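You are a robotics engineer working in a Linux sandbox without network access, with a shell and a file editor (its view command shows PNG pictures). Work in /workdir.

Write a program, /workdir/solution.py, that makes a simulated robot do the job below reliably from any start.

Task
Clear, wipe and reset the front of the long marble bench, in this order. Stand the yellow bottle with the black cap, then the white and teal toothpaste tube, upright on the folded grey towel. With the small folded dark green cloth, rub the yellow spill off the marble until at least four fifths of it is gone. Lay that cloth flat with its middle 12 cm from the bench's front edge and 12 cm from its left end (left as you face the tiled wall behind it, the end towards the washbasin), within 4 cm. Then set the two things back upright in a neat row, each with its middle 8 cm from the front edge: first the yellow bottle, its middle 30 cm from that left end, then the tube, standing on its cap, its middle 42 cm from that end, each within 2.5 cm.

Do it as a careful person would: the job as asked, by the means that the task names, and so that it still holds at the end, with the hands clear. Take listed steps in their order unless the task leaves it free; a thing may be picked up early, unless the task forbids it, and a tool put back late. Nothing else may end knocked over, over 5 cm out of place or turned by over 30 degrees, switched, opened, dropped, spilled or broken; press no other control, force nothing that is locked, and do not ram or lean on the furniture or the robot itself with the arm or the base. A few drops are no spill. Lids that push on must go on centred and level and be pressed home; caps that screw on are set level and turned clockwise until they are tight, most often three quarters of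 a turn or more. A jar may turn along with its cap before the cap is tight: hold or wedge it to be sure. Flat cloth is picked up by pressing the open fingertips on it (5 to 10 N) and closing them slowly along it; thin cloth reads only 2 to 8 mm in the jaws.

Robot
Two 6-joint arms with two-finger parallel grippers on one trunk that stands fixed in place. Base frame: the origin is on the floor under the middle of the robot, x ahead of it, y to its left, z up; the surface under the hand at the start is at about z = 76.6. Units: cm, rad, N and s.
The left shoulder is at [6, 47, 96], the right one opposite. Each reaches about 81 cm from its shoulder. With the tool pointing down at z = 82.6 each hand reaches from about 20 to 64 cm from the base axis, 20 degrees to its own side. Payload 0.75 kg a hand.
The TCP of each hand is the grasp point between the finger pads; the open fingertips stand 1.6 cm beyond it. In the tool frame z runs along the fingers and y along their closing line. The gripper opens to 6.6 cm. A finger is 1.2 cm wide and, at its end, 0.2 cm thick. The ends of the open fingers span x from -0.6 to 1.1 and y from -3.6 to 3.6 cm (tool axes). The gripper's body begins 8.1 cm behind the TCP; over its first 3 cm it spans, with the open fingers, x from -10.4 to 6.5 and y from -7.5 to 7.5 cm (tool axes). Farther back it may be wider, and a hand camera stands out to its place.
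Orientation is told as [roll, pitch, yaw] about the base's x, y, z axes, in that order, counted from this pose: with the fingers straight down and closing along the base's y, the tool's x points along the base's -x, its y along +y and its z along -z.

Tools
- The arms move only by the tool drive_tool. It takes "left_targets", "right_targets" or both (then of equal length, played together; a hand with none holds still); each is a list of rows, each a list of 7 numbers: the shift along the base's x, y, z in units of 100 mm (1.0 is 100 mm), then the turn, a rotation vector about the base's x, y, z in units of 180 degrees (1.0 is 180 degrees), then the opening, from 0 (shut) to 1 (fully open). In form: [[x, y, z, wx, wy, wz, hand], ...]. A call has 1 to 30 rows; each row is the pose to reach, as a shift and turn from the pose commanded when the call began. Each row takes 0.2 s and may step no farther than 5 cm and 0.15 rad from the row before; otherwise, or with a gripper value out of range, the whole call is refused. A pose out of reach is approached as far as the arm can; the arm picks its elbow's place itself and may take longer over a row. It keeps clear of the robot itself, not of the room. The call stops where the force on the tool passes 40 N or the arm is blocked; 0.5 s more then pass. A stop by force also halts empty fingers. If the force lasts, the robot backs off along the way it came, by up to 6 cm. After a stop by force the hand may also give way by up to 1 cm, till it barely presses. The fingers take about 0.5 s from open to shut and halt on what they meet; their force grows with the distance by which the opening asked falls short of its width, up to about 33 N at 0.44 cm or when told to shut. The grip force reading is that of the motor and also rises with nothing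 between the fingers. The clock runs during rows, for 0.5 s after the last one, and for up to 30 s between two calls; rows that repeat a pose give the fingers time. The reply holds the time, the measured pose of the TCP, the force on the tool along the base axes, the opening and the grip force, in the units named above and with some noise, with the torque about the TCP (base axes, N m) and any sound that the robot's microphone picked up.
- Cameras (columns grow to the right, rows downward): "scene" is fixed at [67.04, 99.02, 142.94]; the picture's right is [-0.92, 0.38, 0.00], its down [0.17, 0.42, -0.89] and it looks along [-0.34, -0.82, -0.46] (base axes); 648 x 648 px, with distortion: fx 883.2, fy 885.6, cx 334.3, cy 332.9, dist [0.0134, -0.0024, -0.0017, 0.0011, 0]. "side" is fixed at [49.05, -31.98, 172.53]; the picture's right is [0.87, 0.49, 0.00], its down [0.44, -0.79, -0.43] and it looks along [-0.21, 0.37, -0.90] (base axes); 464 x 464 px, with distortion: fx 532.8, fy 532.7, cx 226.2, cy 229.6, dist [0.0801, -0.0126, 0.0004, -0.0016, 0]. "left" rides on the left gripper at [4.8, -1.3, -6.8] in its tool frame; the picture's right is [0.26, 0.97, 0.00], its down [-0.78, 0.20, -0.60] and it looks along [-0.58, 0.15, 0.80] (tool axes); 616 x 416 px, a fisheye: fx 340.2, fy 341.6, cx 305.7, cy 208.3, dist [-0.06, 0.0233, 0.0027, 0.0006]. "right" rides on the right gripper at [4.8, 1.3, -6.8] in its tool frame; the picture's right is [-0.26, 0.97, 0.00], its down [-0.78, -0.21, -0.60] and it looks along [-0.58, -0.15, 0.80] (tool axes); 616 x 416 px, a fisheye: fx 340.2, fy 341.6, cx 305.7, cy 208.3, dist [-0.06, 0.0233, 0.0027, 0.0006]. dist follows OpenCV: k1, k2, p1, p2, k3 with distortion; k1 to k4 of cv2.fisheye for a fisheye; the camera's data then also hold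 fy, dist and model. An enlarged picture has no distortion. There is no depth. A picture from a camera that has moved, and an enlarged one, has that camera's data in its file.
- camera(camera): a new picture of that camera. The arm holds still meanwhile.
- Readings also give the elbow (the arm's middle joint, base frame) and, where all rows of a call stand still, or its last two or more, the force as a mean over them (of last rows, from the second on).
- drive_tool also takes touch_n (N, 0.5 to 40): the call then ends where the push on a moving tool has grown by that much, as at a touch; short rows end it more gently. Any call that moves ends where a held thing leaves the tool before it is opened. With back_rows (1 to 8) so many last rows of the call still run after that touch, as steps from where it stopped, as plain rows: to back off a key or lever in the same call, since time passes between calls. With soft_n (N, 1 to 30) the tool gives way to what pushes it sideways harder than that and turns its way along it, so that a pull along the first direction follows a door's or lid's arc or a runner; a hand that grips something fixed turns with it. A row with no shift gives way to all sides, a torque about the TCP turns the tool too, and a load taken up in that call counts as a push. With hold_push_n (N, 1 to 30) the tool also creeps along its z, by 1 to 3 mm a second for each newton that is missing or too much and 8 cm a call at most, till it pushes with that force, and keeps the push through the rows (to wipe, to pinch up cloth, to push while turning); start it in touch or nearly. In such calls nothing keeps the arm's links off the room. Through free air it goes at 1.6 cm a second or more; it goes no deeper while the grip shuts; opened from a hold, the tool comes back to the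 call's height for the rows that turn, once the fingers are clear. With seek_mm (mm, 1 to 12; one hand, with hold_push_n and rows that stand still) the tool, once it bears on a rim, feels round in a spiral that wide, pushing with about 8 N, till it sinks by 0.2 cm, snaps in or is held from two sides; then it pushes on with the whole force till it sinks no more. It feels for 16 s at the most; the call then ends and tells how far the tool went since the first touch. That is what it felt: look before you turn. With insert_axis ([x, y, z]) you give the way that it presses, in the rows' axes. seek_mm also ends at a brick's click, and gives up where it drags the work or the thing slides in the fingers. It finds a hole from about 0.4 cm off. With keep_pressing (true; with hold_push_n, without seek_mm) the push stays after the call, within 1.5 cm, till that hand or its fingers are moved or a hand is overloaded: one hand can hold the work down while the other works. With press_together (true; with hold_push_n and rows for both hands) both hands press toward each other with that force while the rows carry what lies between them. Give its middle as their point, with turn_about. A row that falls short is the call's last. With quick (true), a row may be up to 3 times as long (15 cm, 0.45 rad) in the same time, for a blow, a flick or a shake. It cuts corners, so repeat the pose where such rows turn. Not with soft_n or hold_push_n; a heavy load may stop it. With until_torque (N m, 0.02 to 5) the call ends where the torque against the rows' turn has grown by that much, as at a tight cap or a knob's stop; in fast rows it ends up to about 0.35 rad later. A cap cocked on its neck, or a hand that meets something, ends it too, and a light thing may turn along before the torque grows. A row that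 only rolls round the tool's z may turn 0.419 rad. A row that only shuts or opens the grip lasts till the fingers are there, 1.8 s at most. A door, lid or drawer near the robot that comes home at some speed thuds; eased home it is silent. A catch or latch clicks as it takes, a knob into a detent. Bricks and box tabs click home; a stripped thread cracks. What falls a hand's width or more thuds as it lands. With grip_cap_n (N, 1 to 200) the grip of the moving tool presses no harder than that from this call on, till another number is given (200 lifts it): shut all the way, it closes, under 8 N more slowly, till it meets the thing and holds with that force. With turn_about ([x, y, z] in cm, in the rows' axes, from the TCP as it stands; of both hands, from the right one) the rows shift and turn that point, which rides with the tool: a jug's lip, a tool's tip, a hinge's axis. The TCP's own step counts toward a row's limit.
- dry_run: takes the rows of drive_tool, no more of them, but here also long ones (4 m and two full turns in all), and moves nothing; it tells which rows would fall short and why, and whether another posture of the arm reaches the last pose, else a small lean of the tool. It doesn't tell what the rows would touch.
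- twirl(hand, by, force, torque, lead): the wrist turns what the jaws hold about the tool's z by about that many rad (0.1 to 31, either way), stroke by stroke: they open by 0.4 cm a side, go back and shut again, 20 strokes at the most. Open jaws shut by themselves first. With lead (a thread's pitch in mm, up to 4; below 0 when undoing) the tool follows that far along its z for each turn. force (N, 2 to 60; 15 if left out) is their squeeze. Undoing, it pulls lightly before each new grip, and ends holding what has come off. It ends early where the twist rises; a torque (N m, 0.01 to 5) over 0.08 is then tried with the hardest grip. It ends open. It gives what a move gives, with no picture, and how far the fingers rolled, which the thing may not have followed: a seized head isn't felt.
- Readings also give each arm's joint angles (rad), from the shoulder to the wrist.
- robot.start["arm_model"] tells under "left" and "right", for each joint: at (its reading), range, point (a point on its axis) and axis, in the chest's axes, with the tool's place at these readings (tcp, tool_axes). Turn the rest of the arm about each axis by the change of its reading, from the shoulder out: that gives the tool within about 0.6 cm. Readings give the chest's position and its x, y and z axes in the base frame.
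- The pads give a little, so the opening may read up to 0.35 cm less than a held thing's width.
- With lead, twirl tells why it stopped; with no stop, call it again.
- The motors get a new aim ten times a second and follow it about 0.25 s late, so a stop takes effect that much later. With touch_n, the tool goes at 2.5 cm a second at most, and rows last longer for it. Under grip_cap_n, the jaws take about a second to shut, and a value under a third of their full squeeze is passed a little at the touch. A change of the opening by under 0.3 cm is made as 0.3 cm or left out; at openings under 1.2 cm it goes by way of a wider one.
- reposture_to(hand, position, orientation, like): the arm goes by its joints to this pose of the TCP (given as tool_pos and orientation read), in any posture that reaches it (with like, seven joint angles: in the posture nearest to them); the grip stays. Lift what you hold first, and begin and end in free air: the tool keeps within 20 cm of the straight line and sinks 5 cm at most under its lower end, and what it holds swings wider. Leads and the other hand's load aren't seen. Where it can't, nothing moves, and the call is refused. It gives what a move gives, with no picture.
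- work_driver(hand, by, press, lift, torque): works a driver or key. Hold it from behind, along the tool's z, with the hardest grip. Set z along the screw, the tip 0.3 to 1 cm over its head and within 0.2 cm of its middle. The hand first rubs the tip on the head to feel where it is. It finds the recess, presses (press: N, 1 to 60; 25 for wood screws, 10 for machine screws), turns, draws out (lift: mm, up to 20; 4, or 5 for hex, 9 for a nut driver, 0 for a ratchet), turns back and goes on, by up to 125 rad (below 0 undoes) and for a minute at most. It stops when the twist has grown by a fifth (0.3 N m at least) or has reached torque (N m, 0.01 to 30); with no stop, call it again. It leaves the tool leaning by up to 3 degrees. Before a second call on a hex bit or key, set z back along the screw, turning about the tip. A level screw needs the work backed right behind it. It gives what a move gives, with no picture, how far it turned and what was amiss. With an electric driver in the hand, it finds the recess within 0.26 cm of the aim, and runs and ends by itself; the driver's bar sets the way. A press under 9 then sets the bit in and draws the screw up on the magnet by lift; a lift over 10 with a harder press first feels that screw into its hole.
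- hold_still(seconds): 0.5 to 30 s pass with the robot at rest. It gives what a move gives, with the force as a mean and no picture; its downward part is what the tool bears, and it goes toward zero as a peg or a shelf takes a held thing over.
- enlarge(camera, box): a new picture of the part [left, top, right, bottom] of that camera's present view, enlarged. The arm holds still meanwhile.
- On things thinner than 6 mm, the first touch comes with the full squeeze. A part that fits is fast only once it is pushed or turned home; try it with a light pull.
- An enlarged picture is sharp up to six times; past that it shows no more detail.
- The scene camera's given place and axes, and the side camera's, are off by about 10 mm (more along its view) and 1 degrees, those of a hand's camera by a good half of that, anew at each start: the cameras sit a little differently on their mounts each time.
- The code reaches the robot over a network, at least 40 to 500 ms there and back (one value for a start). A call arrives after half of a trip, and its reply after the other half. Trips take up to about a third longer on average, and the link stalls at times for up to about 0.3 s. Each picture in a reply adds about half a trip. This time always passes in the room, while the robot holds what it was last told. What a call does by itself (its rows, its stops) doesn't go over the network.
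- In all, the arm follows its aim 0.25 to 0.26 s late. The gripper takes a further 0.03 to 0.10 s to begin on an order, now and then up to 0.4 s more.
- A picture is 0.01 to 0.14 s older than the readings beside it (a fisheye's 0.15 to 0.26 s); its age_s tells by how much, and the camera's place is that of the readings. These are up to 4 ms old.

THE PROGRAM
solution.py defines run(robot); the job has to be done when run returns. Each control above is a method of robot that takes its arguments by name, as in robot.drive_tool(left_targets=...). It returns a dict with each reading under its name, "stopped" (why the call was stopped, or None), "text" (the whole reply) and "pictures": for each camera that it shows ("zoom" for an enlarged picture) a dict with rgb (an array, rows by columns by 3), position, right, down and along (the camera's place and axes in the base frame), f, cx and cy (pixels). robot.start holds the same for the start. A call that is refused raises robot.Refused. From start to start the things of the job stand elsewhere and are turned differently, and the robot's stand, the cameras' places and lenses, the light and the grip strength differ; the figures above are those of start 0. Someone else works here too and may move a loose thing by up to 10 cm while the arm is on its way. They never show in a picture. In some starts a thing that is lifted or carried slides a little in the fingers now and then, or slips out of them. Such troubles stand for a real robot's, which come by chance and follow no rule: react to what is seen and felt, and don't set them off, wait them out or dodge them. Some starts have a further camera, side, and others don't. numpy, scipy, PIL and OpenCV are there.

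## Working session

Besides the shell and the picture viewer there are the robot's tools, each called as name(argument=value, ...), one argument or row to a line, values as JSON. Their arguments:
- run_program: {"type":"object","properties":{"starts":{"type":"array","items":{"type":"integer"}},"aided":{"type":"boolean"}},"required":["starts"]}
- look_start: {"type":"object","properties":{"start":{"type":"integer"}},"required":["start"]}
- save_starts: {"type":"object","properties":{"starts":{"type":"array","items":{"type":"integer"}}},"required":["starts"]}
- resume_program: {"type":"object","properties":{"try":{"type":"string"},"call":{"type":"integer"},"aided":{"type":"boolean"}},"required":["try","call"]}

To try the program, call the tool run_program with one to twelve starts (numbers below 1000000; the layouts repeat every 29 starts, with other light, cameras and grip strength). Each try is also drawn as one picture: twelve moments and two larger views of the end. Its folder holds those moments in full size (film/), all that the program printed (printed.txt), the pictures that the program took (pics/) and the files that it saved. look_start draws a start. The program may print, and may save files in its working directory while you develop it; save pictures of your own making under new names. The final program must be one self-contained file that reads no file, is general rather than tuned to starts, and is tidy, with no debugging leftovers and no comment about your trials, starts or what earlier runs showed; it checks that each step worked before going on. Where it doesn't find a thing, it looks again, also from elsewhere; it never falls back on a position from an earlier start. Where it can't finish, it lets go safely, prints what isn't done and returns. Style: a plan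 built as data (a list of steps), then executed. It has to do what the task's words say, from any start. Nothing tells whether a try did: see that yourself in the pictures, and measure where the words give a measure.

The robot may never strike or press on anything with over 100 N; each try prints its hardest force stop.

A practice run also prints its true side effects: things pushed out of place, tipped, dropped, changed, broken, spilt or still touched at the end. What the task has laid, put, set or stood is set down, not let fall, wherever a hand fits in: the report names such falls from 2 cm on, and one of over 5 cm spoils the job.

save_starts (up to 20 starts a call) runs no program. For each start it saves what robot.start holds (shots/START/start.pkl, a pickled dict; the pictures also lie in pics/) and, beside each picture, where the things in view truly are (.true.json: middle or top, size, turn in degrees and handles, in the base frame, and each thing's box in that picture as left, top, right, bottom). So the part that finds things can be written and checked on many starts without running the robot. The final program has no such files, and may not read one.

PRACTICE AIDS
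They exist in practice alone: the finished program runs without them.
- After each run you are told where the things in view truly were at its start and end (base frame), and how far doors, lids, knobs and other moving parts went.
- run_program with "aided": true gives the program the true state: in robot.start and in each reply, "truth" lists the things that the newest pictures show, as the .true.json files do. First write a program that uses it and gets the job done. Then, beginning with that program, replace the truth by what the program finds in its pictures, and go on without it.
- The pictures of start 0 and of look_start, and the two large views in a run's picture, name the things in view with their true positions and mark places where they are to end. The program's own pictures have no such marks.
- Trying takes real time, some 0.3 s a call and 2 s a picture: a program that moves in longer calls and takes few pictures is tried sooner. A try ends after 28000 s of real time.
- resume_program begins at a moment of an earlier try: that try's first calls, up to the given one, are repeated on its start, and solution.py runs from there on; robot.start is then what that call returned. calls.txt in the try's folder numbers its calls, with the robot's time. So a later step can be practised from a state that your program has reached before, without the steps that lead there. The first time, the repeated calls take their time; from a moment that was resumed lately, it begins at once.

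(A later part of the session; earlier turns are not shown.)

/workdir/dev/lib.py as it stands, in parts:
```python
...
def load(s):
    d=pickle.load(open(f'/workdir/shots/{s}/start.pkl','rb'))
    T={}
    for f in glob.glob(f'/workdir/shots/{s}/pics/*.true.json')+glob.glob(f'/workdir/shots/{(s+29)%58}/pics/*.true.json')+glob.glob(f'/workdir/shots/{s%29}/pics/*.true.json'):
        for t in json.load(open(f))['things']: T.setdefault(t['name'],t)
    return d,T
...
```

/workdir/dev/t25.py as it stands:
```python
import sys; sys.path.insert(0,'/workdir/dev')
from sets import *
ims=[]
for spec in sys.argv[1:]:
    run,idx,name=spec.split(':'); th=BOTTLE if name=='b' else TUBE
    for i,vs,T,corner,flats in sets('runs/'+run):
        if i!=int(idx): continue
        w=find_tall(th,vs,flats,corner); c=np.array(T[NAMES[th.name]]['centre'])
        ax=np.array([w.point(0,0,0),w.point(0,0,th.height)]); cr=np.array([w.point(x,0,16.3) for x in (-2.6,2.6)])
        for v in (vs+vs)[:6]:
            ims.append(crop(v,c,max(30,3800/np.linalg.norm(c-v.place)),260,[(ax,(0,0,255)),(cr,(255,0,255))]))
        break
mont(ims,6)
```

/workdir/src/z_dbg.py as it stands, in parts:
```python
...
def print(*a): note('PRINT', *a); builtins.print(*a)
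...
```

run_program(
  starts=[15,16,17,20,21,23,24,25],
  aided=true,
)

```text
start 15: the program ran to its end; ended at 803 s after 348 calls; force stops 0; side effects: folded cloth was laid on the spill, not wiped over it; picture: runs/015_start15/film.png
truly, at the start (base frame, cm): hand wash bottle middle [36.2, 22.9, 85.0], turned -111.0 degrees; folded hand towel middle [34.4, -28.0, 79.3], turned 61.0 degrees; toothpaste tube middle [36.0, 3.7, 84.8], turned 27.0 degrees; folded cleaning cloth middle [51.0, 4.0, 77.6], turned 0.0 degrees; front of the bench top [36.0, -25.0, 76.6], turned 0.0 degrees; bottle cap middle [36.2, 22.9, 93.0], turned -111.0 degrees; bar of soap middle [58.0, 33.0, 79.0], turned -90.0 degrees; soap dish middle [58.0, 33.0, 77.8], turned -90.0 degrees; lid middle [60.0, -19.0, 81.4], turned -90.0 degrees; face cream jar middle [60.0, -19.0, 79.1], turned -90.0 degrees
truly, at the end (base frame, cm): hand wash bottle middle [30.8, -32.5, 90.5], turned 130.0 degrees; folded hand towel middle [34.4, -28.0, 79.3], turned 61.0 degrees; toothpaste tube middle [36.8, -22.5, 90.4], turned -46.0 degrees; folded cleaning cloth middle [53.5, 4.1, 77.6], turned -5.0 degrees; front of the bench top [36.0, -25.0, 76.6], turned 0.0 degrees; bottle cap middle [30.8, -32.5, 98.5], turned 130.0 degrees
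truly, parts that move: top centre drawer slides from 0 (shut) to 420 (open) mm: 0 at the start, 0 to 0 on the way, 0 at the end; top left drawer slides from 0 (shut) to 420 (open) mm: 0 at the start, 0 to 0 on the way, 0 at the end; soap pump slides from 0 (shut) to 13 (open) mm: -0 at the start, -0 to -0 on the way, -0 at the end; spray bottle trigger turns from 0 (shut) to 20 (open) degrees: -0 at the start, -0 to -0 on the way, -0 at the end; middle left drawer slides from 0 (shut) to 420 (open) mm: 0 at the start, 0 to 0 on the way, 0 at the end; bench door turns from 0 (shut) to 100 (open) degrees: 0 at the start, 0 to 0 on the way, 0 at the end
Trying to stand the bottle on the towel: toppled for the test.
Trying to stand the bottle on the towel: toppled for the test.
Trying to stand the tube on the towel: the load slipped out of the right hand.
The job is done.

start 16: the program ran to its end; ended at 508 s after 291 calls; force stops 0; side effects: toothpaste tipped; folded cloth was laid on the spill, not wiped over it; picture: runs/015_start16/film.png
truly, at the start (base frame, cm): hand wash bottle middle [38.0, 17.0, 85.0], turned 0.0 degrees; folded hand towel middle [33.6, -29.6, 79.3], turned -64.0 degrees; toothpaste tube middle [38.6, -1.7, 84.8], turned 68.0 degrees; folded cleaning cloth middle [50.6, 4.0, 77.6], turned 78.0 degrees; front of the bench top [36.0, -30.0, 76.6], turned 0.0 degrees; bottle cap middle [38.0, 17.0, 93.0], turned 0.0 degrees; lid middle [60.0, -24.0, 81.4], turned -90.0 degrees; bar of soap middle [58.0, 28.0, 79.0], turned -90.0 degrees
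truly, at the end (base frame, cm): hand wash bottle middle [35.5, -33.5, 90.5], turned -141.0 degrees; folded hand towel middle [33.6, -29.6, 79.3], turned -64.0 degrees; toothpaste tube middle [38.5, 20.0, 77.7], turned 167.0 degrees; folded cleaning cloth middle [50.8, 3.9, 77.6], turned 79.0 degrees; front of the bench top [36.0, -30.0, 76.6], turned 0.0 degrees; bottle cap middle [35.5, -33.5, 98.5], turned -141.0 degrees; top left drawer middle [45.1, 13.4, 62.8], slid to 0.0 (shut 0.0, open 42.0); bar of soap middle [58.0, 28.0, 79.0], turned -90.0 degrees; soap dish middle [58.0, 28.0, 77.8], turned -90.0 degrees; open tin of marble wax middle [67.5, 22.5, 78.1], turned -90.0 degrees; lid of the wax tin middle [64.0, 0.0, 77.0], turned 0.0 degrees; rinsing beaker middle [70.0, 12.0, 81.0], turned 0.0 degrees; basin plug middle [71.0, 32.0, 78.1], turned 0.0 degrees; middle left drawer middle [45.0, 13.4, 42.6], slid to 0.0 (shut 0.0, open 42.0); funnel middle [74.5, 1.0, 80.8], turned 20.0 degrees; lid middle [60.0, -24.0, 81.4], turned -90.0 degrees
truly, parts that move: top centre drawer slides from 0 (shut) to 420 (open) mm: 0 at the start, 0 to 0 on the way, 0 at the end; top left drawer slides from 0 (shut) to 420 (open) mm: 0 at the start, 0 to 0 on the way, 0 at the end; soap pump slides from 0 (shut) to 13 (open) mm: -0 at the start, -0 to -0 on the way, -0 at the end; spray bottle trigger turns from 0 (shut) to 20 (open) degrees: -0 at the start, -0 to -0 on the way, -0 at the end; middle left drawer slides from 0 (shut) to 420 (open) mm: 0 at the start, 0 to 0 on the way, 0 at the end
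Trying to stand the bottle on the towel: toppled for the test.
Trying to stand the tube on the towel: toppled for the test.
Trying to stand the tube on the towel: the left hand cannot reach [36.3 10.9 82.3].
Trying to stand the tube on the towel: the left hand cannot reach [ 26.  38. 110.].
Trying to stand the tube on the towel: the left hand cannot reach [ 26.  38. 110.].
Trying to stand the tube on the towel: the left hand cannot reach [ 26.  38. 110.].
Trying to stand the tube on the towel: the left hand cannot reach [ 26.  38. 110.].
Trying to take the hands away: the left hand cannot reach [ 26.  38. 110.].
Not done: stand the tube on the towel.

start 17: the program ran to its end; ended at 908 s after 448 calls; force stops 0; side effects: folded cloth was laid on the spill, not wiped over it; picture: runs/015_start17/film.png
truly, at the start (base frame, cm): hand wash bottle middle [41.4, 23.2, 85.0], turned -77.0 degrees; folded hand towel middle [41.6, -21.5, 79.3], turned 87.0 degrees; toothpaste tube middle [42.1, 2.0, 84.8], turned 38.0 degrees; folded cleaning cloth middle [56.0, 4.0, 77.6], turned 0.0 degrees; front of the bench top [41.0, -25.0, 76.6], turned 0.0 degrees; bottle cap middle [41.4, 23.2, 93.0], turned -77.0 degrees
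truly, at the end (base frame, cm): hand wash bottle middle [41.3, -28.2, 90.5], turned 118.0 degrees; folded hand towel middle [41.4, -22.6, 79.3], turned 88.0 degrees; toothpaste tube middle [40.9, -17.0, 90.4], turned -14.0 degrees; folded cleaning cloth middle [60.6, 3.3, 77.6], turned 4.0 degrees; bottle cap middle [41.3, -28.2, 98.5], turned 119.0 degrees
truly, parts that move: top centre drawer slides from 0 (shut) to 420 (open) mm: 0 at the start, 0 to 0 on the way, 0 at the end; top left drawer slides from 0 (shut) to 420 (open) mm: 0 at the start, 0 to 0 on the way, 0 at the end; middle left drawer slides from 0 (shut) to 420 (open) mm: 0 at the start, 0 to 0 on the way, 0 at the end; spray bottle trigger turns from 0 (shut) to 20 (open) degrees: -0 at the start, -0 to -0 on the way, -0 at the end; soap pump slides from 0 (shut) to 13 (open) mm: -0 at the start, -0 to -0 on the way, -0 at the end; bench door turns from 0 (shut) to 100 (open) degrees: 0 at the start, 0 to 0 on the way, 0 at the end
Trying to stand the bottle on the towel: toppled for the test.
Trying to stand the bottle on the towel: toppled for the test.
Trying to stand the tube on the towel: the load slipped out of the right hand.
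Trying to stand the tube on the towel: the tube is not where it was.
The job is done.

start 20: the program ran to its end; ended at 413 s after 233 calls; force stops 0; side effects: folded cloth was laid on the spill, not wiped over it; picture: runs/015_start20/film.png
truly, at the start (base frame, cm): hand wash bottle middle [38.7, 22.7, 85.0], turned -84.0 degrees; folded hand towel middle [38.8, -16.8, 79.3], turned 14.0 degrees; toothpaste tube middle [38.8, 3.6, 84.8], turned 88.0 degrees; folded cleaning cloth middle [51.0, 4.0, 77.6], turned 0.0 degrees; front of the bench top [36.0, -25.0, 76.6], turned 0.0 degrees; bottle cap middle [38.7, 22.7, 93.0], turned -84.0 degrees; lid middle [60.0, -19.0, 81.4], turned -90.0 degrees
truly, at the end (base frame, cm): hand wash bottle middle [32.6, -18.3, 90.5], turned -168.0 degrees; folded hand towel middle [38.8, -16.8, 79.3], turned 14.0 degrees; toothpaste tube middle [43.6, -15.9, 90.4], turned 115.0 degrees; folded cleaning cloth middle [51.0, 4.0, 77.6], turned 0.0 degrees; front of the bench top [36.0, -25.0, 76.6], turned 0.0 degrees; bottle cap middle [32.6, -18.3, 98.5], turned -168.0 degrees; bar of soap middle [58.0, 33.0, 79.0], turned -90.0 degrees
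truly, parts that move: top centre drawer slides from 0 (shut) to 420 (open) mm: 0 at the start, 0 to 0 on the way, 0 at the end; top left drawer slides from 0 (shut) to 420 (open) mm: 0 at the start, 0 to 0 on the way, 0 at the end; soap pump slides from 0 (shut) to 13 (open) mm: -0 at the start, -0 to -0 on the way, -0 at the end; spray bottle trigger turns from 0 (shut) to 20 (open) degrees: -0 at the start, -0 to -0 on the way, -0 at the end
Trying to stand the bottle on the towel: toppled for the test.
Trying to stand the tube on the towel: the load slipped out of the right hand.
The job is done.

start 21: the program ran to its end; ended at 923 s after 492 calls; force stops 0; side effects: toothpaste tipped; toothpaste was dropped, not set down; folded cloth was laid on the spill, not wiped over it; toothpaste tube was let fall 7 cm into its place; picture: runs/015_start21/film.png
truly, at the start (base frame, cm): hand wash bottle middle [39.7, 18.9, 85.0], turned -21.0 degrees; folded hand towel middle [34.6, -32.6, 79.3], turned -118.0 degrees; toothpaste tube middle [38.1, -1.9, 84.8], turned -18.0 degrees; folded cleaning cloth middle [51.1, 5.0, 77.6], turned 98.0 degrees; front of the bench top [36.0, -30.0, 76.6], turned 0.0 degrees; bottle cap middle [39.7, 18.9, 93.0], turned -21.0 degrees; bar of soap middle [58.0, 28.0, 79.0], turned -90.0 degrees; soap dish middle [58.0, 28.0, 77.8], turned -90.0 degrees; top left drawer middle [45.1, 13.4, 62.8], slid to 0.0 (shut 0.0, open 42.0); lid of the wax tin middle [64.0, 0.0, 77.0], turned 0.0 degrees; rinsing beaker middle [70.0, 12.0, 81.0], turned 0.0 degrees; open tin of marble wax middle [67.5, 22.5, 78.1], turned -90.0 degrees; lid middle [60.0, -24.0, 81.4], turned -90.0 degrees
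truly, at the end (base frame, cm): hand wash bottle middle [32.2, -37.4, 90.5], turned 147.0 degrees; folded hand towel middle [34.6, -32.6, 79.3], turned -118.0 degrees; toothpaste tube middle [39.3, -72.2, 77.7], turned 17.0 degrees; folded cleaning cloth middle [51.1, 5.0, 77.6], turned 98.0 degrees; bottle cap middle [32.2, -37.4, 98.5], turned 147.0 degrees
truly, parts that move: top left drawer slides from 0 (shut) to 420 (open) mm: 0 at the start, 0 to 0 on the way, 0 at the end; top centre drawer slides from 0 (shut) to 420 (open) mm: 0 at the start, 0 to 0 on the way, 0 at the end; soap pump slides from 0 (shut) to 13 (open) mm: -0 at the start, -0 to -0 on the way, -0 at the end; spray bottle trigger turns from 0 (shut) to 20 (open) degrees: -0 at the start, -0 to -0 on the way, -0 at the end
Trying to stand the bottle on the towel: the load slipped out of the left hand.
Trying to stand the tube on the towel: toppled for the test.
Trying to stand the tube on the towel: the tube is nowhere to be seen.
Trying to stand the tube on the towel: the tube is nowhere to be seen.
Trying to stand the tube on the towel: the tube is nowhere to be seen.
Trying to stand the tube on the towel: the tube is nowhere to be seen.
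Trying to stand the tube on the towel: the tube is nowhere to be seen.
Not done: stand the tube on the towel.

start 23: the program ran to its end; ended at 410 s after 237 calls; force stops 0; side effects: folded cloth was laid on the spill, not wiped over it; picture: runs/015_start23/film.png
truly, at the start (base frame, cm): hand wash bottle middle [38.4, 18.0, 85.0], turned 128.0 degrees; folded hand towel middle [36.5, -30.1, 79.3], turned -62.0 degrees; toothpaste tube middle [36.7, -2.5, 84.8], turned 61.0 degrees; folded cleaning cloth middle [51.0, -1.0, 77.6], turned 0.0 degrees; front of the bench top [36.0, -30.0, 76.6], turned 0.0 degrees; bottle cap middle [38.4, 18.0, 93.0], turned 128.0 degrees; lid middle [60.0, -24.0, 81.4], turned -90.0 degrees; face cream jar middle [60.0, -24.0, 79.1], turned -90.0 degrees; lid of the wax tin middle [64.0, 0.0, 77.0], turned 0.0 degrees
truly, at the end (base frame, cm): hand wash bottle middle [38.5, -34.2, 90.5], turned -138.0 degrees; folded hand towel middle [36.5, -30.1, 79.3], turned -62.0 degrees; toothpaste tube middle [33.7, -24.6, 90.4], turned 8.0 degrees; folded cleaning cloth middle [51.0, -1.0, 77.6], turned 0.0 degrees; bottle cap middle [38.5, -34.2, 98.5], turned -138.0 degrees
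truly, parts that move: top centre drawer slides from 0 (shut) to 420 (open) mm: 0 at the start, 0 to 0 on the way, 0 at the end; top left drawer slides from 0 (shut) to 420 (open) mm: 0 at the start, 0 to 0 on the way, 0 at the end; soap pump slides from 0 (shut) to 13 (open) mm: -0 at the start, -0 to -0 on the way, -0 at the end; spray bottle trigger turns from 0 (shut) to 20 (open) degrees: -0 at the start, -0 to -0 on the way, -0 at the end
Trying to stand the bottle on the towel: toppled for the test.
Trying to stand the tube on the towel: toppled for the test.
The job is done.

start 24: the program ran to its end; ended at 724 s after 371 calls; force stops 0; side effects: toothpaste tipped; toothpaste was dropped, not set down; folded cloth was laid on the spill, not wiped over it; toothpaste tube was let fall 12 cm into its place; picture: runs/015_start24/film.png
truly, at the start (base frame, cm): hand wash bottle middle [36.9, 18.9, 85.0], turned 156.0 degrees; folded hand towel middle [36.5, -29.8, 79.3], turned 168.0 degrees; toothpaste tube middle [36.2, -1.4, 84.8], turned 104.0 degrees; folded cleaning cloth middle [51.6, -1.8, 77.6], turned 92.0 degrees; front of the bench top [36.0, -30.0, 76.6], turned 0.0 degrees; bottle cap middle [36.9, 18.9, 93.0], turned 156.0 degrees; lid middle [60.0, -24.0, 81.4], turned -90.0 degrees; bar of soap middle [58.0, 28.0, 79.0], turned -90.0 degrees; face cream jar middle [60.0, -24.0, 79.1], turned -90.0 degrees; soap dish middle [58.0, 28.0, 77.8], turned -90.0 degrees; top left drawer middle [45.1, 13.4, 62.8], slid to 0.0 (shut 0.0, open 42.0); lid of the wax tin middle [64.0, 0.0, 77.0], turned 0.0 degrees; rinsing beaker middle [70.0, 12.0, 81.0], turned 0.0 degrees; open tin of marble wax middle [67.5,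 22.5, 78.1], turned -90.0 degrees
truly, at the end (base frame, cm): hand wash bottle middle [41.0, -31.5, 90.5], turned -78.0 degrees; folded hand towel middle [36.5, -29.8, 79.3], turned 168.0 degrees; toothpaste tube middle [38.1, -13.8, 77.7], turned -75.0 degrees; folded cleaning cloth middle [51.6, -1.8, 77.6], turned 92.0 degrees; bottle cap middle [41.0, -31.5, 98.5], turned -78.0 degrees
truly, parts that move: top left drawer slides from 0 (shut) to 420 (open) mm: 0 at the start, 0 to 0 on the way, 0 at the end; top centre drawer slides from 0 (shut) to 420 (open) mm: 0 at the start, 0 to 0 on the way, 0 at the end; soap pump slides from 0 (shut) to 13 (open) mm: -0 at the start, -0 to -0 on the way, -0 at the end; spray bottle trigger turns from 0 (shut) to 20 (open) degrees: -0 at the start, -0 to -0 on the way, -0 at the end
Trying to stand the bottle on the towel: toppled for the test.
Trying to stand the tube on the towel: toppled for the test.
Trying to stand the tube on the towel: the right hand cannot reach [ 45.8 -12.1  87.2].
Trying to stand the tube on the towel: the right hand cannot reach [ 45.9 -12.1  87.2].
Trying to stand the tube on the towel: the right hand cannot reach [ 45.8 -12.1  87.2].
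Trying to stand the tube on the towel: the right hand cannot reach [ 45.9 -12.1  87.2].
Trying to stand the tube on the towel: the right hand cannot reach [ 45.8 -12.1  87.3].
Not done: stand the tube on the towel.

start 25: the program ran to its end; ended at 792 s after 362 calls; force stops 4, the hardest at 40 N; side effects: folded cloth was laid on the spill, not wiped over it; picture: runs/015_start25/film.png
truly, at the start (base frame, cm): hand wash bottle middle [36.5, 23.8, 85.0], turned -131.0 degrees; folded hand towel middle [34.9, -23.5, 79.3], turned 11.0 degrees; toothpaste tube middle [38.0, 2.5, 84.8], turned -69.0 degrees; folded cleaning cloth middle [49.7, -1.2, 77.6], turned -91.0 degrees; front of the bench top [36.0, -25.0, 76.6], turned 0.0 degrees; bottle cap middle [36.5, 23.8, 93.0], turned -131.0 degrees; lid middle [60.0, -19.0, 81.4], turned -90.0 degrees; face cream jar middle [60.0, -19.0, 79.1], turned -90.0 degrees; lid of the wax tin middle [64.0, 5.0, 77.0], turned 0.0 degrees; bar of soap middle [58.0, 33.0, 79.0], turned -90.0 degrees; soap dish middle [58.0, 33.0, 77.8], turned -90.0 degrees
truly, at the end (base frame, cm): hand wash bottle middle [28.9, -24.6, 90.5], turned -147.0 degrees; folded hand towel middle [34.9, -23.5, 79.3], turned 11.0 degrees; toothpaste tube middle [39.7, -22.4, 90.4], turned -63.0 degrees; folded cleaning cloth middle [49.7, -1.2, 77.6], turned -91.0 degrees; bottle cap middle [28.9, -24.6, 98.5], turned -147.0 degrees
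truly, parts that move: top centre drawer slides from 0 (shut) to 420 (open) mm: 0 at the start, 0 to 0 on the way, 0 at the end; top left drawer slides from 0 (shut) to 420 (open) mm: 0 at the start, 0 to 0 on the way, 0 at the end; soap pump slides from 0 (shut) to 13 (open) mm: -0 at the start, -0 to -0 on the way, -0 at the end; spray bottle trigger turns from 0 (shut) to 20 (open) degrees: -0 at the start, -0 to -0 on the way, -0 at the end; middle left drawer slides from 0 (shut) to 420 (open) mm: 0 at the start, 0 to 0 on the way, 0 at the end
Trying to stand the bottle on the towel: toppled for the test.
Trying to stand the tube on the towel: toppled for the test.
Trying to stand the tube on the towel: the tube is not properly in the fingers.
The job is done.
```

```bash
cd /workdir && f(){ grep -vE "other|found (towel|cloth)|=====|spill|corner|calib" runs/015_start$1/out.txt | grep -B$3 -A$4 -m1 -E "$2" | cut -c1-170 | sed -E 's/truth@[0-9]+ //; s/hands.*//'; echo; }; f 16 "cannot reach" 5 1; f 24 "cannot reach" 4 0; f 15 "slipped out" 14 3; f 17 "slipped out" 10 0;  f 25 "not properly" 10 0; grep -n "TEXT.*force" runs/015_start25/out.txt | cut -c1-150
```

```text
[287 504s]    down -5.37 -0.46 [-10.6, 17.0, 8.3]
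[288 505s]    down -5.8 -0.43 [-8.2, 12.8, 7.5]
[289 506s]    down -6.51 -0.71 [-11.1, 21.0, 8.4]
[290 507s]    down -6.63 -0.11 [-13.7, 22.5, 13.5]
[290 507s] held tube left [37.83 17.26 79.82  1.34  1.21] w 4.59 | fwd/side/up [ 3.47 -0.19  0.18] tilt 79 foot 76.4
[291 508s] PRINT Trying to stand the tube on the towel: the left hand cannot reach [36.3 10.9 82.3].
[291 508s] PRINT Trying to stand the tube on the towel: the left hand cannot reach [ 26.  38. 110.].

[258 449s] found bottle [ 41.02 -31.75  82.1 ] yaw 0 tilt 0 s 0.66 | err [ 0.02 -0.25  0.  ] yaw -78.0 tilt 0
[258 449s] found tube [ 30.71 -16.05  78.94] yaw 104 tilt 99 s 0.61 | err [ 0.51 -0.26 -0.06] yaw -75.0 tilt 96
[267 472s] found tube [ 30.52 -16.04  79.03] yaw 105 tilt 98 s 0.63 | err [ 0.32 -0.19  0.14] yaw -75.0 tilt 96
[267 472s] raise right True [ 40.96 -13.34  78.55   0.25  -0.52] [ 41.   -13.    87.5   -0.8    1.19] 2 0.25299831547115625
[269 482s] PRINT Trying to stand the tube on the towel: the right hand cannot reach [ 45.8 -12.1  87.2].

[261 598s]    down 2.93 -0.44 [3.0, -0.4, 6.3]
[262 600s]    down 2.5 -0.43 [2.6, -1.8, 6.7]
[263 602s]    down 1.89 -0.62 [2.6, -1.3, 5.4]
[264 603s]    down 1.39 -0.49 [3.4, -1.4, 6.3]
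[265 605s]    down 0.9 -0.49 [2.8, -1.3, 7.1]
[266 606s]    down 0.44 -0.46 [2.1, -1.3, 5.7]
[267 608s]    down 0.19 -0.25 [-2.5, 0.1, 14.9]
[268 610s]    down 0.1 -0.09 [-6.2, 1.1, 21.9]
[281 642s] found tube [ 33.74 -62.41  78.55] yaw 102 tilt 95 s 0.41 | err [-0.45  0.44  0.16] yaw -80.0 tilt 96
[281 642s] raise right True [ 44.32 -59.97  78.55   0.23  -0.26] [ 44.   -61.    87.5    0.96   1.39] 3 0.48218466591637904
[287 662s] confirm tube [ 33.86 -62.21  78.57] yaw 99 tilt 96 s 0.33 | err [-0.26  0.13 -0.06] yaw -80.0 tilt 96
[291 672s] held tube right [ 44.42 -60.52  78.33   0.23  -0.27] w 4.79 | fwd/side/up [-2.33  0.27 -0.63] tilt 96 foot 75.0
[297 686s]    MOVED toothpaste tube 296 [45.8, -59.4, 88.2] -> [47.5, -58.8, 84.8] tilt 0 
[297 686s]    TEXT ['stopped in row 4 (right hand): the held thing left the tool; the commanded pose is now the measured one']
[297 686s] PRINT Trying to stand the tube on the towel: the load slipped out of the right hand.
[314 725s] found bottle [ 30.56 -32.61  82.1 ] yaw 0 tilt 0 s 0.70 | err [-0.24 -0.11  0.  ] yaw 130.0 tilt 0
[314 725s] found tube [ 47.1  -58.64  76.6 ] yaw 106 tilt 0 s 0.48 | err [-0.4   0.16  0.05] yaw -75.0 tilt 0
[314 725s] leg tube right [ 47.1  -58.64  87.5   -1.19   0.52] [ 36.35 -22.84  93.    -0.77   0.52] [1.82 2.15]

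[221 466s]    down 0.18 -0.46 [0.3, 1.3, 5.2]
[222 467s]    down -0.0 -0.18 [0.7, -0.2, 8.4]
[223 469s]    down 0.03 0.04 [-2.4, -0.9, 14.1]
[223 469s] held bottle right [ 41.45 -27.    93.25   0.51   0.47] w 4.69 | fwd/side/up [ 0.08 -0.16 -2.65] tilt 2 foot 82.1
[228 475s] confirm bottle [ 40.88 -27.24  82.1 ] yaw 119 tilt 0 s 0.68 | err [-0.52 -0.04  0.  ] yaw 117.0 tilt 0
[228 475s] raise right False [46.35 -2.28 78.98  0.81  0.26] [ 44.   -52.    78.4    0.13   0.26] 2 0.4012795514225021
[233 485s] confirm tube [40.76 -7.97 78.57] yaw -163 tilt 86 s 0.49 | err [-0.43  0.53  0.99] yaw -42.0 tilt 92
[237 494s] held tube right [46.09 -1.86 79.14  0.81  0.27] w 4.28 | fwd/side/up [-0.03 -0.32 -0.94] tilt 92 foot 75.1
[239 497s]    MOVED toothpaste tube 238 [45.4, -3.3, 83.1] -> [47.4, -2.0, 78.2] tilt 92 
[239 497s]    TEXT ['stopped in row 1 (right hand): the held thing left the tool; the commanded pose is now the measured one']
[239 497s] PRINT Trying to stand the tube on the towel: the load slipped out of the right hand.

[211 466s] found bottle [ 28.67 -25.03  82.1 ] yaw 0 tilt 0 s 0.79 | err [-0.23 -0.43  0.  ] yaw -147.0 tilt 0
[211 466s] found tube [41.43  0.21 78.43] yaw -136 tilt 88 s 0.35 | err [-0.46 -0.89  0.96] yaw 14.0 tilt 96
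[220 495s] found tube [41.37  0.26 78.67] yaw -176 tilt 92 s 0.36 | err [-0.39 -0.79  0.64] yaw 14.0 tilt 96
[220 495s] raise left True [37.33 10.37 78.67 -1.19  0.26] [35.   23.   87.5  -2.   -1.35] 2 0.40028623837599836
[225 508s] confirm tube [41.15  1.28 78.95] yaw -135 tilt 88 s 0.53 | err [-1.21 -0.03  1.56] yaw 14.0 tilt 96
[226 512s]    MOVED toothpaste tube 225 [38.7, 8.7, 77.7] -> [38.2, 14.1, 77.8] tilt 96 
[229 516s]    TEXT ['stopped in row 3 (left hand): the force on the tool passed its limit at 40 N (the readings are from after the stop); the commanded pose is now the me
[231 520s]    TEXT ['stopped in row 3 (left hand): the force on the tool passed its limit at 40 N (the readings are from after the stop); the commanded pose is now the me
[233 523s]    TEXT ['stopped in row 3 (left hand): the force on the tool passed its limit at 40 N (the readings are from after the stop); the commanded pose is now the me
[236 530s] held tube left [36.31 11.3  78.54 -1.19  0.25] w 0.0 | fwd/side/up [-1.85  5.58 -0.84] tilt 96 foot 75.0
[236 530s] PRINT Trying to stand the tube on the towel: the tube is not properly in the fingers.

73:[196 434s]    TEXT ['stopped in row 3 (right hand): the force on the tool passed its limit at 40 N (the readings are from after the stop); the comm
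84:[229 516s]    TEXT ['stopped in row 3 (left hand): the force on the tool passed its limit at 40 N (the readings are from after the stop); the comma
85:[231 520s]    TEXT ['stopped in row 3 (left hand): the force on the tool passed its limit at 40 N (the readings are from after the stop); the comma
86:[233 523s]    TEXT ['stopped in row 3 (left hand): the force on the tool passed its limit at 40 N (the readings are from after the stop); the comma
```

```bash
cd /workdir && f(){ grep -vE "other|found (towel|cloth)|=====|spill|corner|calib|down" runs/015_start$1/out.txt | grep -B$3 -A$4 -m1 -E "$2" | cut -c1-170 | sed -E 's/truth@[0-9]+ //; s/hands.*//'; echo; }; f 16 "cannot reach" 14 0; f 25 "TEXT.*force" 3 2;  f 20 "slipped out" 7 1; f 21 "slipped out" 4 0; python dev/t25.py 015_start25:220:t 015_start17:$(grep "found tube" runs/015_start17/out.txt | grep "tilt 9[0-9]$" | sed -n 2p | cut -d' ' -f1 | tr -d '['):t; python - <<'E'
import pickle, numpy as np
for r,i in (('16',290),('16',291),('24',268),('24',269)):
    log=pickle.load(open(f'/workdir/runs/015_start{r}/log.pkl','rb')); o=log[i][2]; print(r,i,o['left_joint angles'],o['right_joint angles'],o['right_tool_pos'])
E
```

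```text
[216 376s] confirm tube [38.55 -1.33 76.6 ] yaw 70 tilt 0 s 0.54 | err [-0.05  0.37  0.05] yaw 68.0 tilt 0
[220 384s] held tube right [38.62 -1.13 87.6   1.21  0.53] w 2.01 | fwd/side/up [-0.48 -0.05 -2.7 ] tilt 1 foot 76.6
[224 392s] TOPPLE tube [36.36 -8.15 92.46  0.86  0.12] -0.4
[225 393s]    MOVED toothpaste tube 224 [35.1, -9.5, 91.4] -> [40.0, -3.0, 77.7] tilt 96 
[227 397s] PRINT Trying to stand the tube on the towel: toppled for the test.
[241 420s] found bottle [ 35.94 -33.11  82.1 ] yaw 0 tilt 0 s 0.69 | err [0.44 0.39 0.  ] yaw -141.0 tilt 0
[241 420s] found tube [ 38.35 -10.56  79.09] yaw 168 tilt 98 s 0.67 | err [0.06 0.42 0.23] yaw 168.0 tilt 97
[250 445s] found tube [ 38.34 -10.61  79.1 ] yaw 168 tilt 98 s 0.76 | err [0.03 0.38 0.22] yaw 168.0 tilt 97
[250 445s] raise left True [40.57 -0.05 78.64  1.36 -0.52] [38.   17.   87.5   1.34  1.19] 4 0.13122928476293774
[255 457s] confirm tube [ 38.17 -10.46  79.77] yaw 168 tilt 100 s 0.38 | err [-0.15  0.49  0.61] yaw 168.0 tilt 97
[259 464s] held tube left [40.38 -0.25 79.02  1.36 -0.53] w 4.69 | fwd/side/up [-2.88 -0.13 -1.32] tilt 97 foot 74.9
[271 483s] held tube left [37.99 16.98 93.23  1.34  1.19] w 4.69 | fwd/side/up [ 2.76 -0.28 -1.73] tilt 46 foot 84.4
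[271 483s] in hand tube [37.95 16.94 83.39] yaw 166 tilt 0 s 0.20 | err [-0.98 -2.67  0.14] yaw 166.0 tilt 46
[290 507s] held tube left [37.83 17.26 79.82  1.34  1.21] w 4.59 | fwd/side/up [ 3.47 -0.19  0.18] tilt 79 foot 76.4
[291 508s] PRINT Trying to stand the tube on the towel: the left hand cannot reach [36.3 10.9 82.3].

[191 423s] held tube right [38.18  1.65 86.98  1.77  0.51] w 2.21 | fwd/side/up [ 0.89  0.1  -2.08] tilt 1 foot 76.6
[193 428s] TOPPLE tube [38.27  0.78 88.5   1.79  0.12] -0.4
[194 430s]    MOVED toothpaste tube 193 [38.2, 0.8, 88.8] -> [38.8, 8.7, 77.8] tilt 96 
[196 434s]    TEXT ['stopped in row 3 (right hand): the force on the tool passed its limit at 40 N (the readings are from after the stop); the commanded pose is now the m
[197 436s] PRINT Trying to stand the tube on the towel: toppled for the test.
[211 466s] found bottle [ 28.67 -25.03  82.1 ] yaw 0 tilt 0 s 0.79 | err [-0.23 -0.43  0.  ] yaw -147.0 tilt 0

[160 290s] in hand bottle [ 32.83 -18.01  85.48] yaw 137 tilt 1 s 0.57 | err [0.34 0.09 0.08] yaw -168.0 tilt 0
[166 298s] held bottle right [ 32.9  -18.24  92.93   0.82   0.37] w 4.63 | fwd/side/up [-0.25  0.18 -2.43] tilt 0 foot 82.1
[171 302s] confirm bottle [ 33.05 -18.19  82.1 ] yaw 137 tilt 0 s 0.71 | err [0.45 0.11 0.  ] yaw -168.0 tilt 0
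[171 302s] leg tube right [39.19  3.68 87.5   1.25  0.61] [ 43.31 -15.38  93.     2.01   0.61] [2.48 1.99]
[176 310s] confirm tube [39.25  3.61 76.6 ] yaw 88 tilt 0 s 0.71 | err [0.45 0.01 0.05] yaw 88.0 tilt 0
[180 320s] held tube right [39.35  3.91 87.74  1.25  0.62] w 2.04 | fwd/side/up [-0.44  0.33 -2.84] tilt 0 foot 76.6
[181 322s]    TEXT ['stopped in row 7 (right hand): the held thing left the tool; the commanded pose is now the measured one']
[181 322s] PRINT Trying to stand the tube on the towel: the load slipped out of the right hand.
[198 351s] found bottle [ 32.98 -18.19  82.1 ] yaw 0 tilt 0 s 0.72 | err [0.38 0.11 0.  ] yaw -168.0 tilt 0

[49 113s] confirm bottle [40.53 18.7  76.6 ] yaw 0 tilt 0 s 0.65 | err [ 0.83 -0.2   0.  ] yaw -21.0 tilt 0
[54 121s] held bottle left [40.73 18.55 87.58 -0.68  0.44] w 4.52 | fwd/side/up [-1.03 -0.38 -2.58] tilt 0 foot 76.6
[57 127s]    MOVED hand wash bottle 56 [32.0, 16.0, 85.2] -> [25.5, 22.4, 78.9] tilt 90 
[57 127s]    TEXT ['heard: thud', 'stopped in row 3 (left hand): the held thing left the tool; the commanded pose is now the measured one']
[57 127s] PRINT Trying to stand the bottle on the towel: the load slipped out of the left hand.

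16 290 [1.059, 1.162, 0.0, 0.962, -0.77, 1.963, 2.519] [0.738, -0.387, 0.0, 1.983, 0.065, 1.492, -0.398] [23.8, -29.05, 105.42]
16 291 [1.059, 1.162, 0.0, 0.962, -0.77, 1.963, 2.519] [0.738, -0.387, 0.0, 1.983, 0.065, 1.492, -0.398] [23.8, -29.05, 105.42]
24 268 [0.468, 0.483, 0.0, 0.941, 0.337, 1.677, -1.304] [0.51, -0.178, 0.0, 1.815, 0.131, 1.377, -0.834] [33.59, -28.66, 104.95]
24 269 [0.468, 0.485, 0.0, 0.937, 0.337, 1.679, -1.304] [0.646, 0.714, 0.0, 0.869, 0.159, 2.032, 0.342] [40.27, -17.64, 96.85]
```

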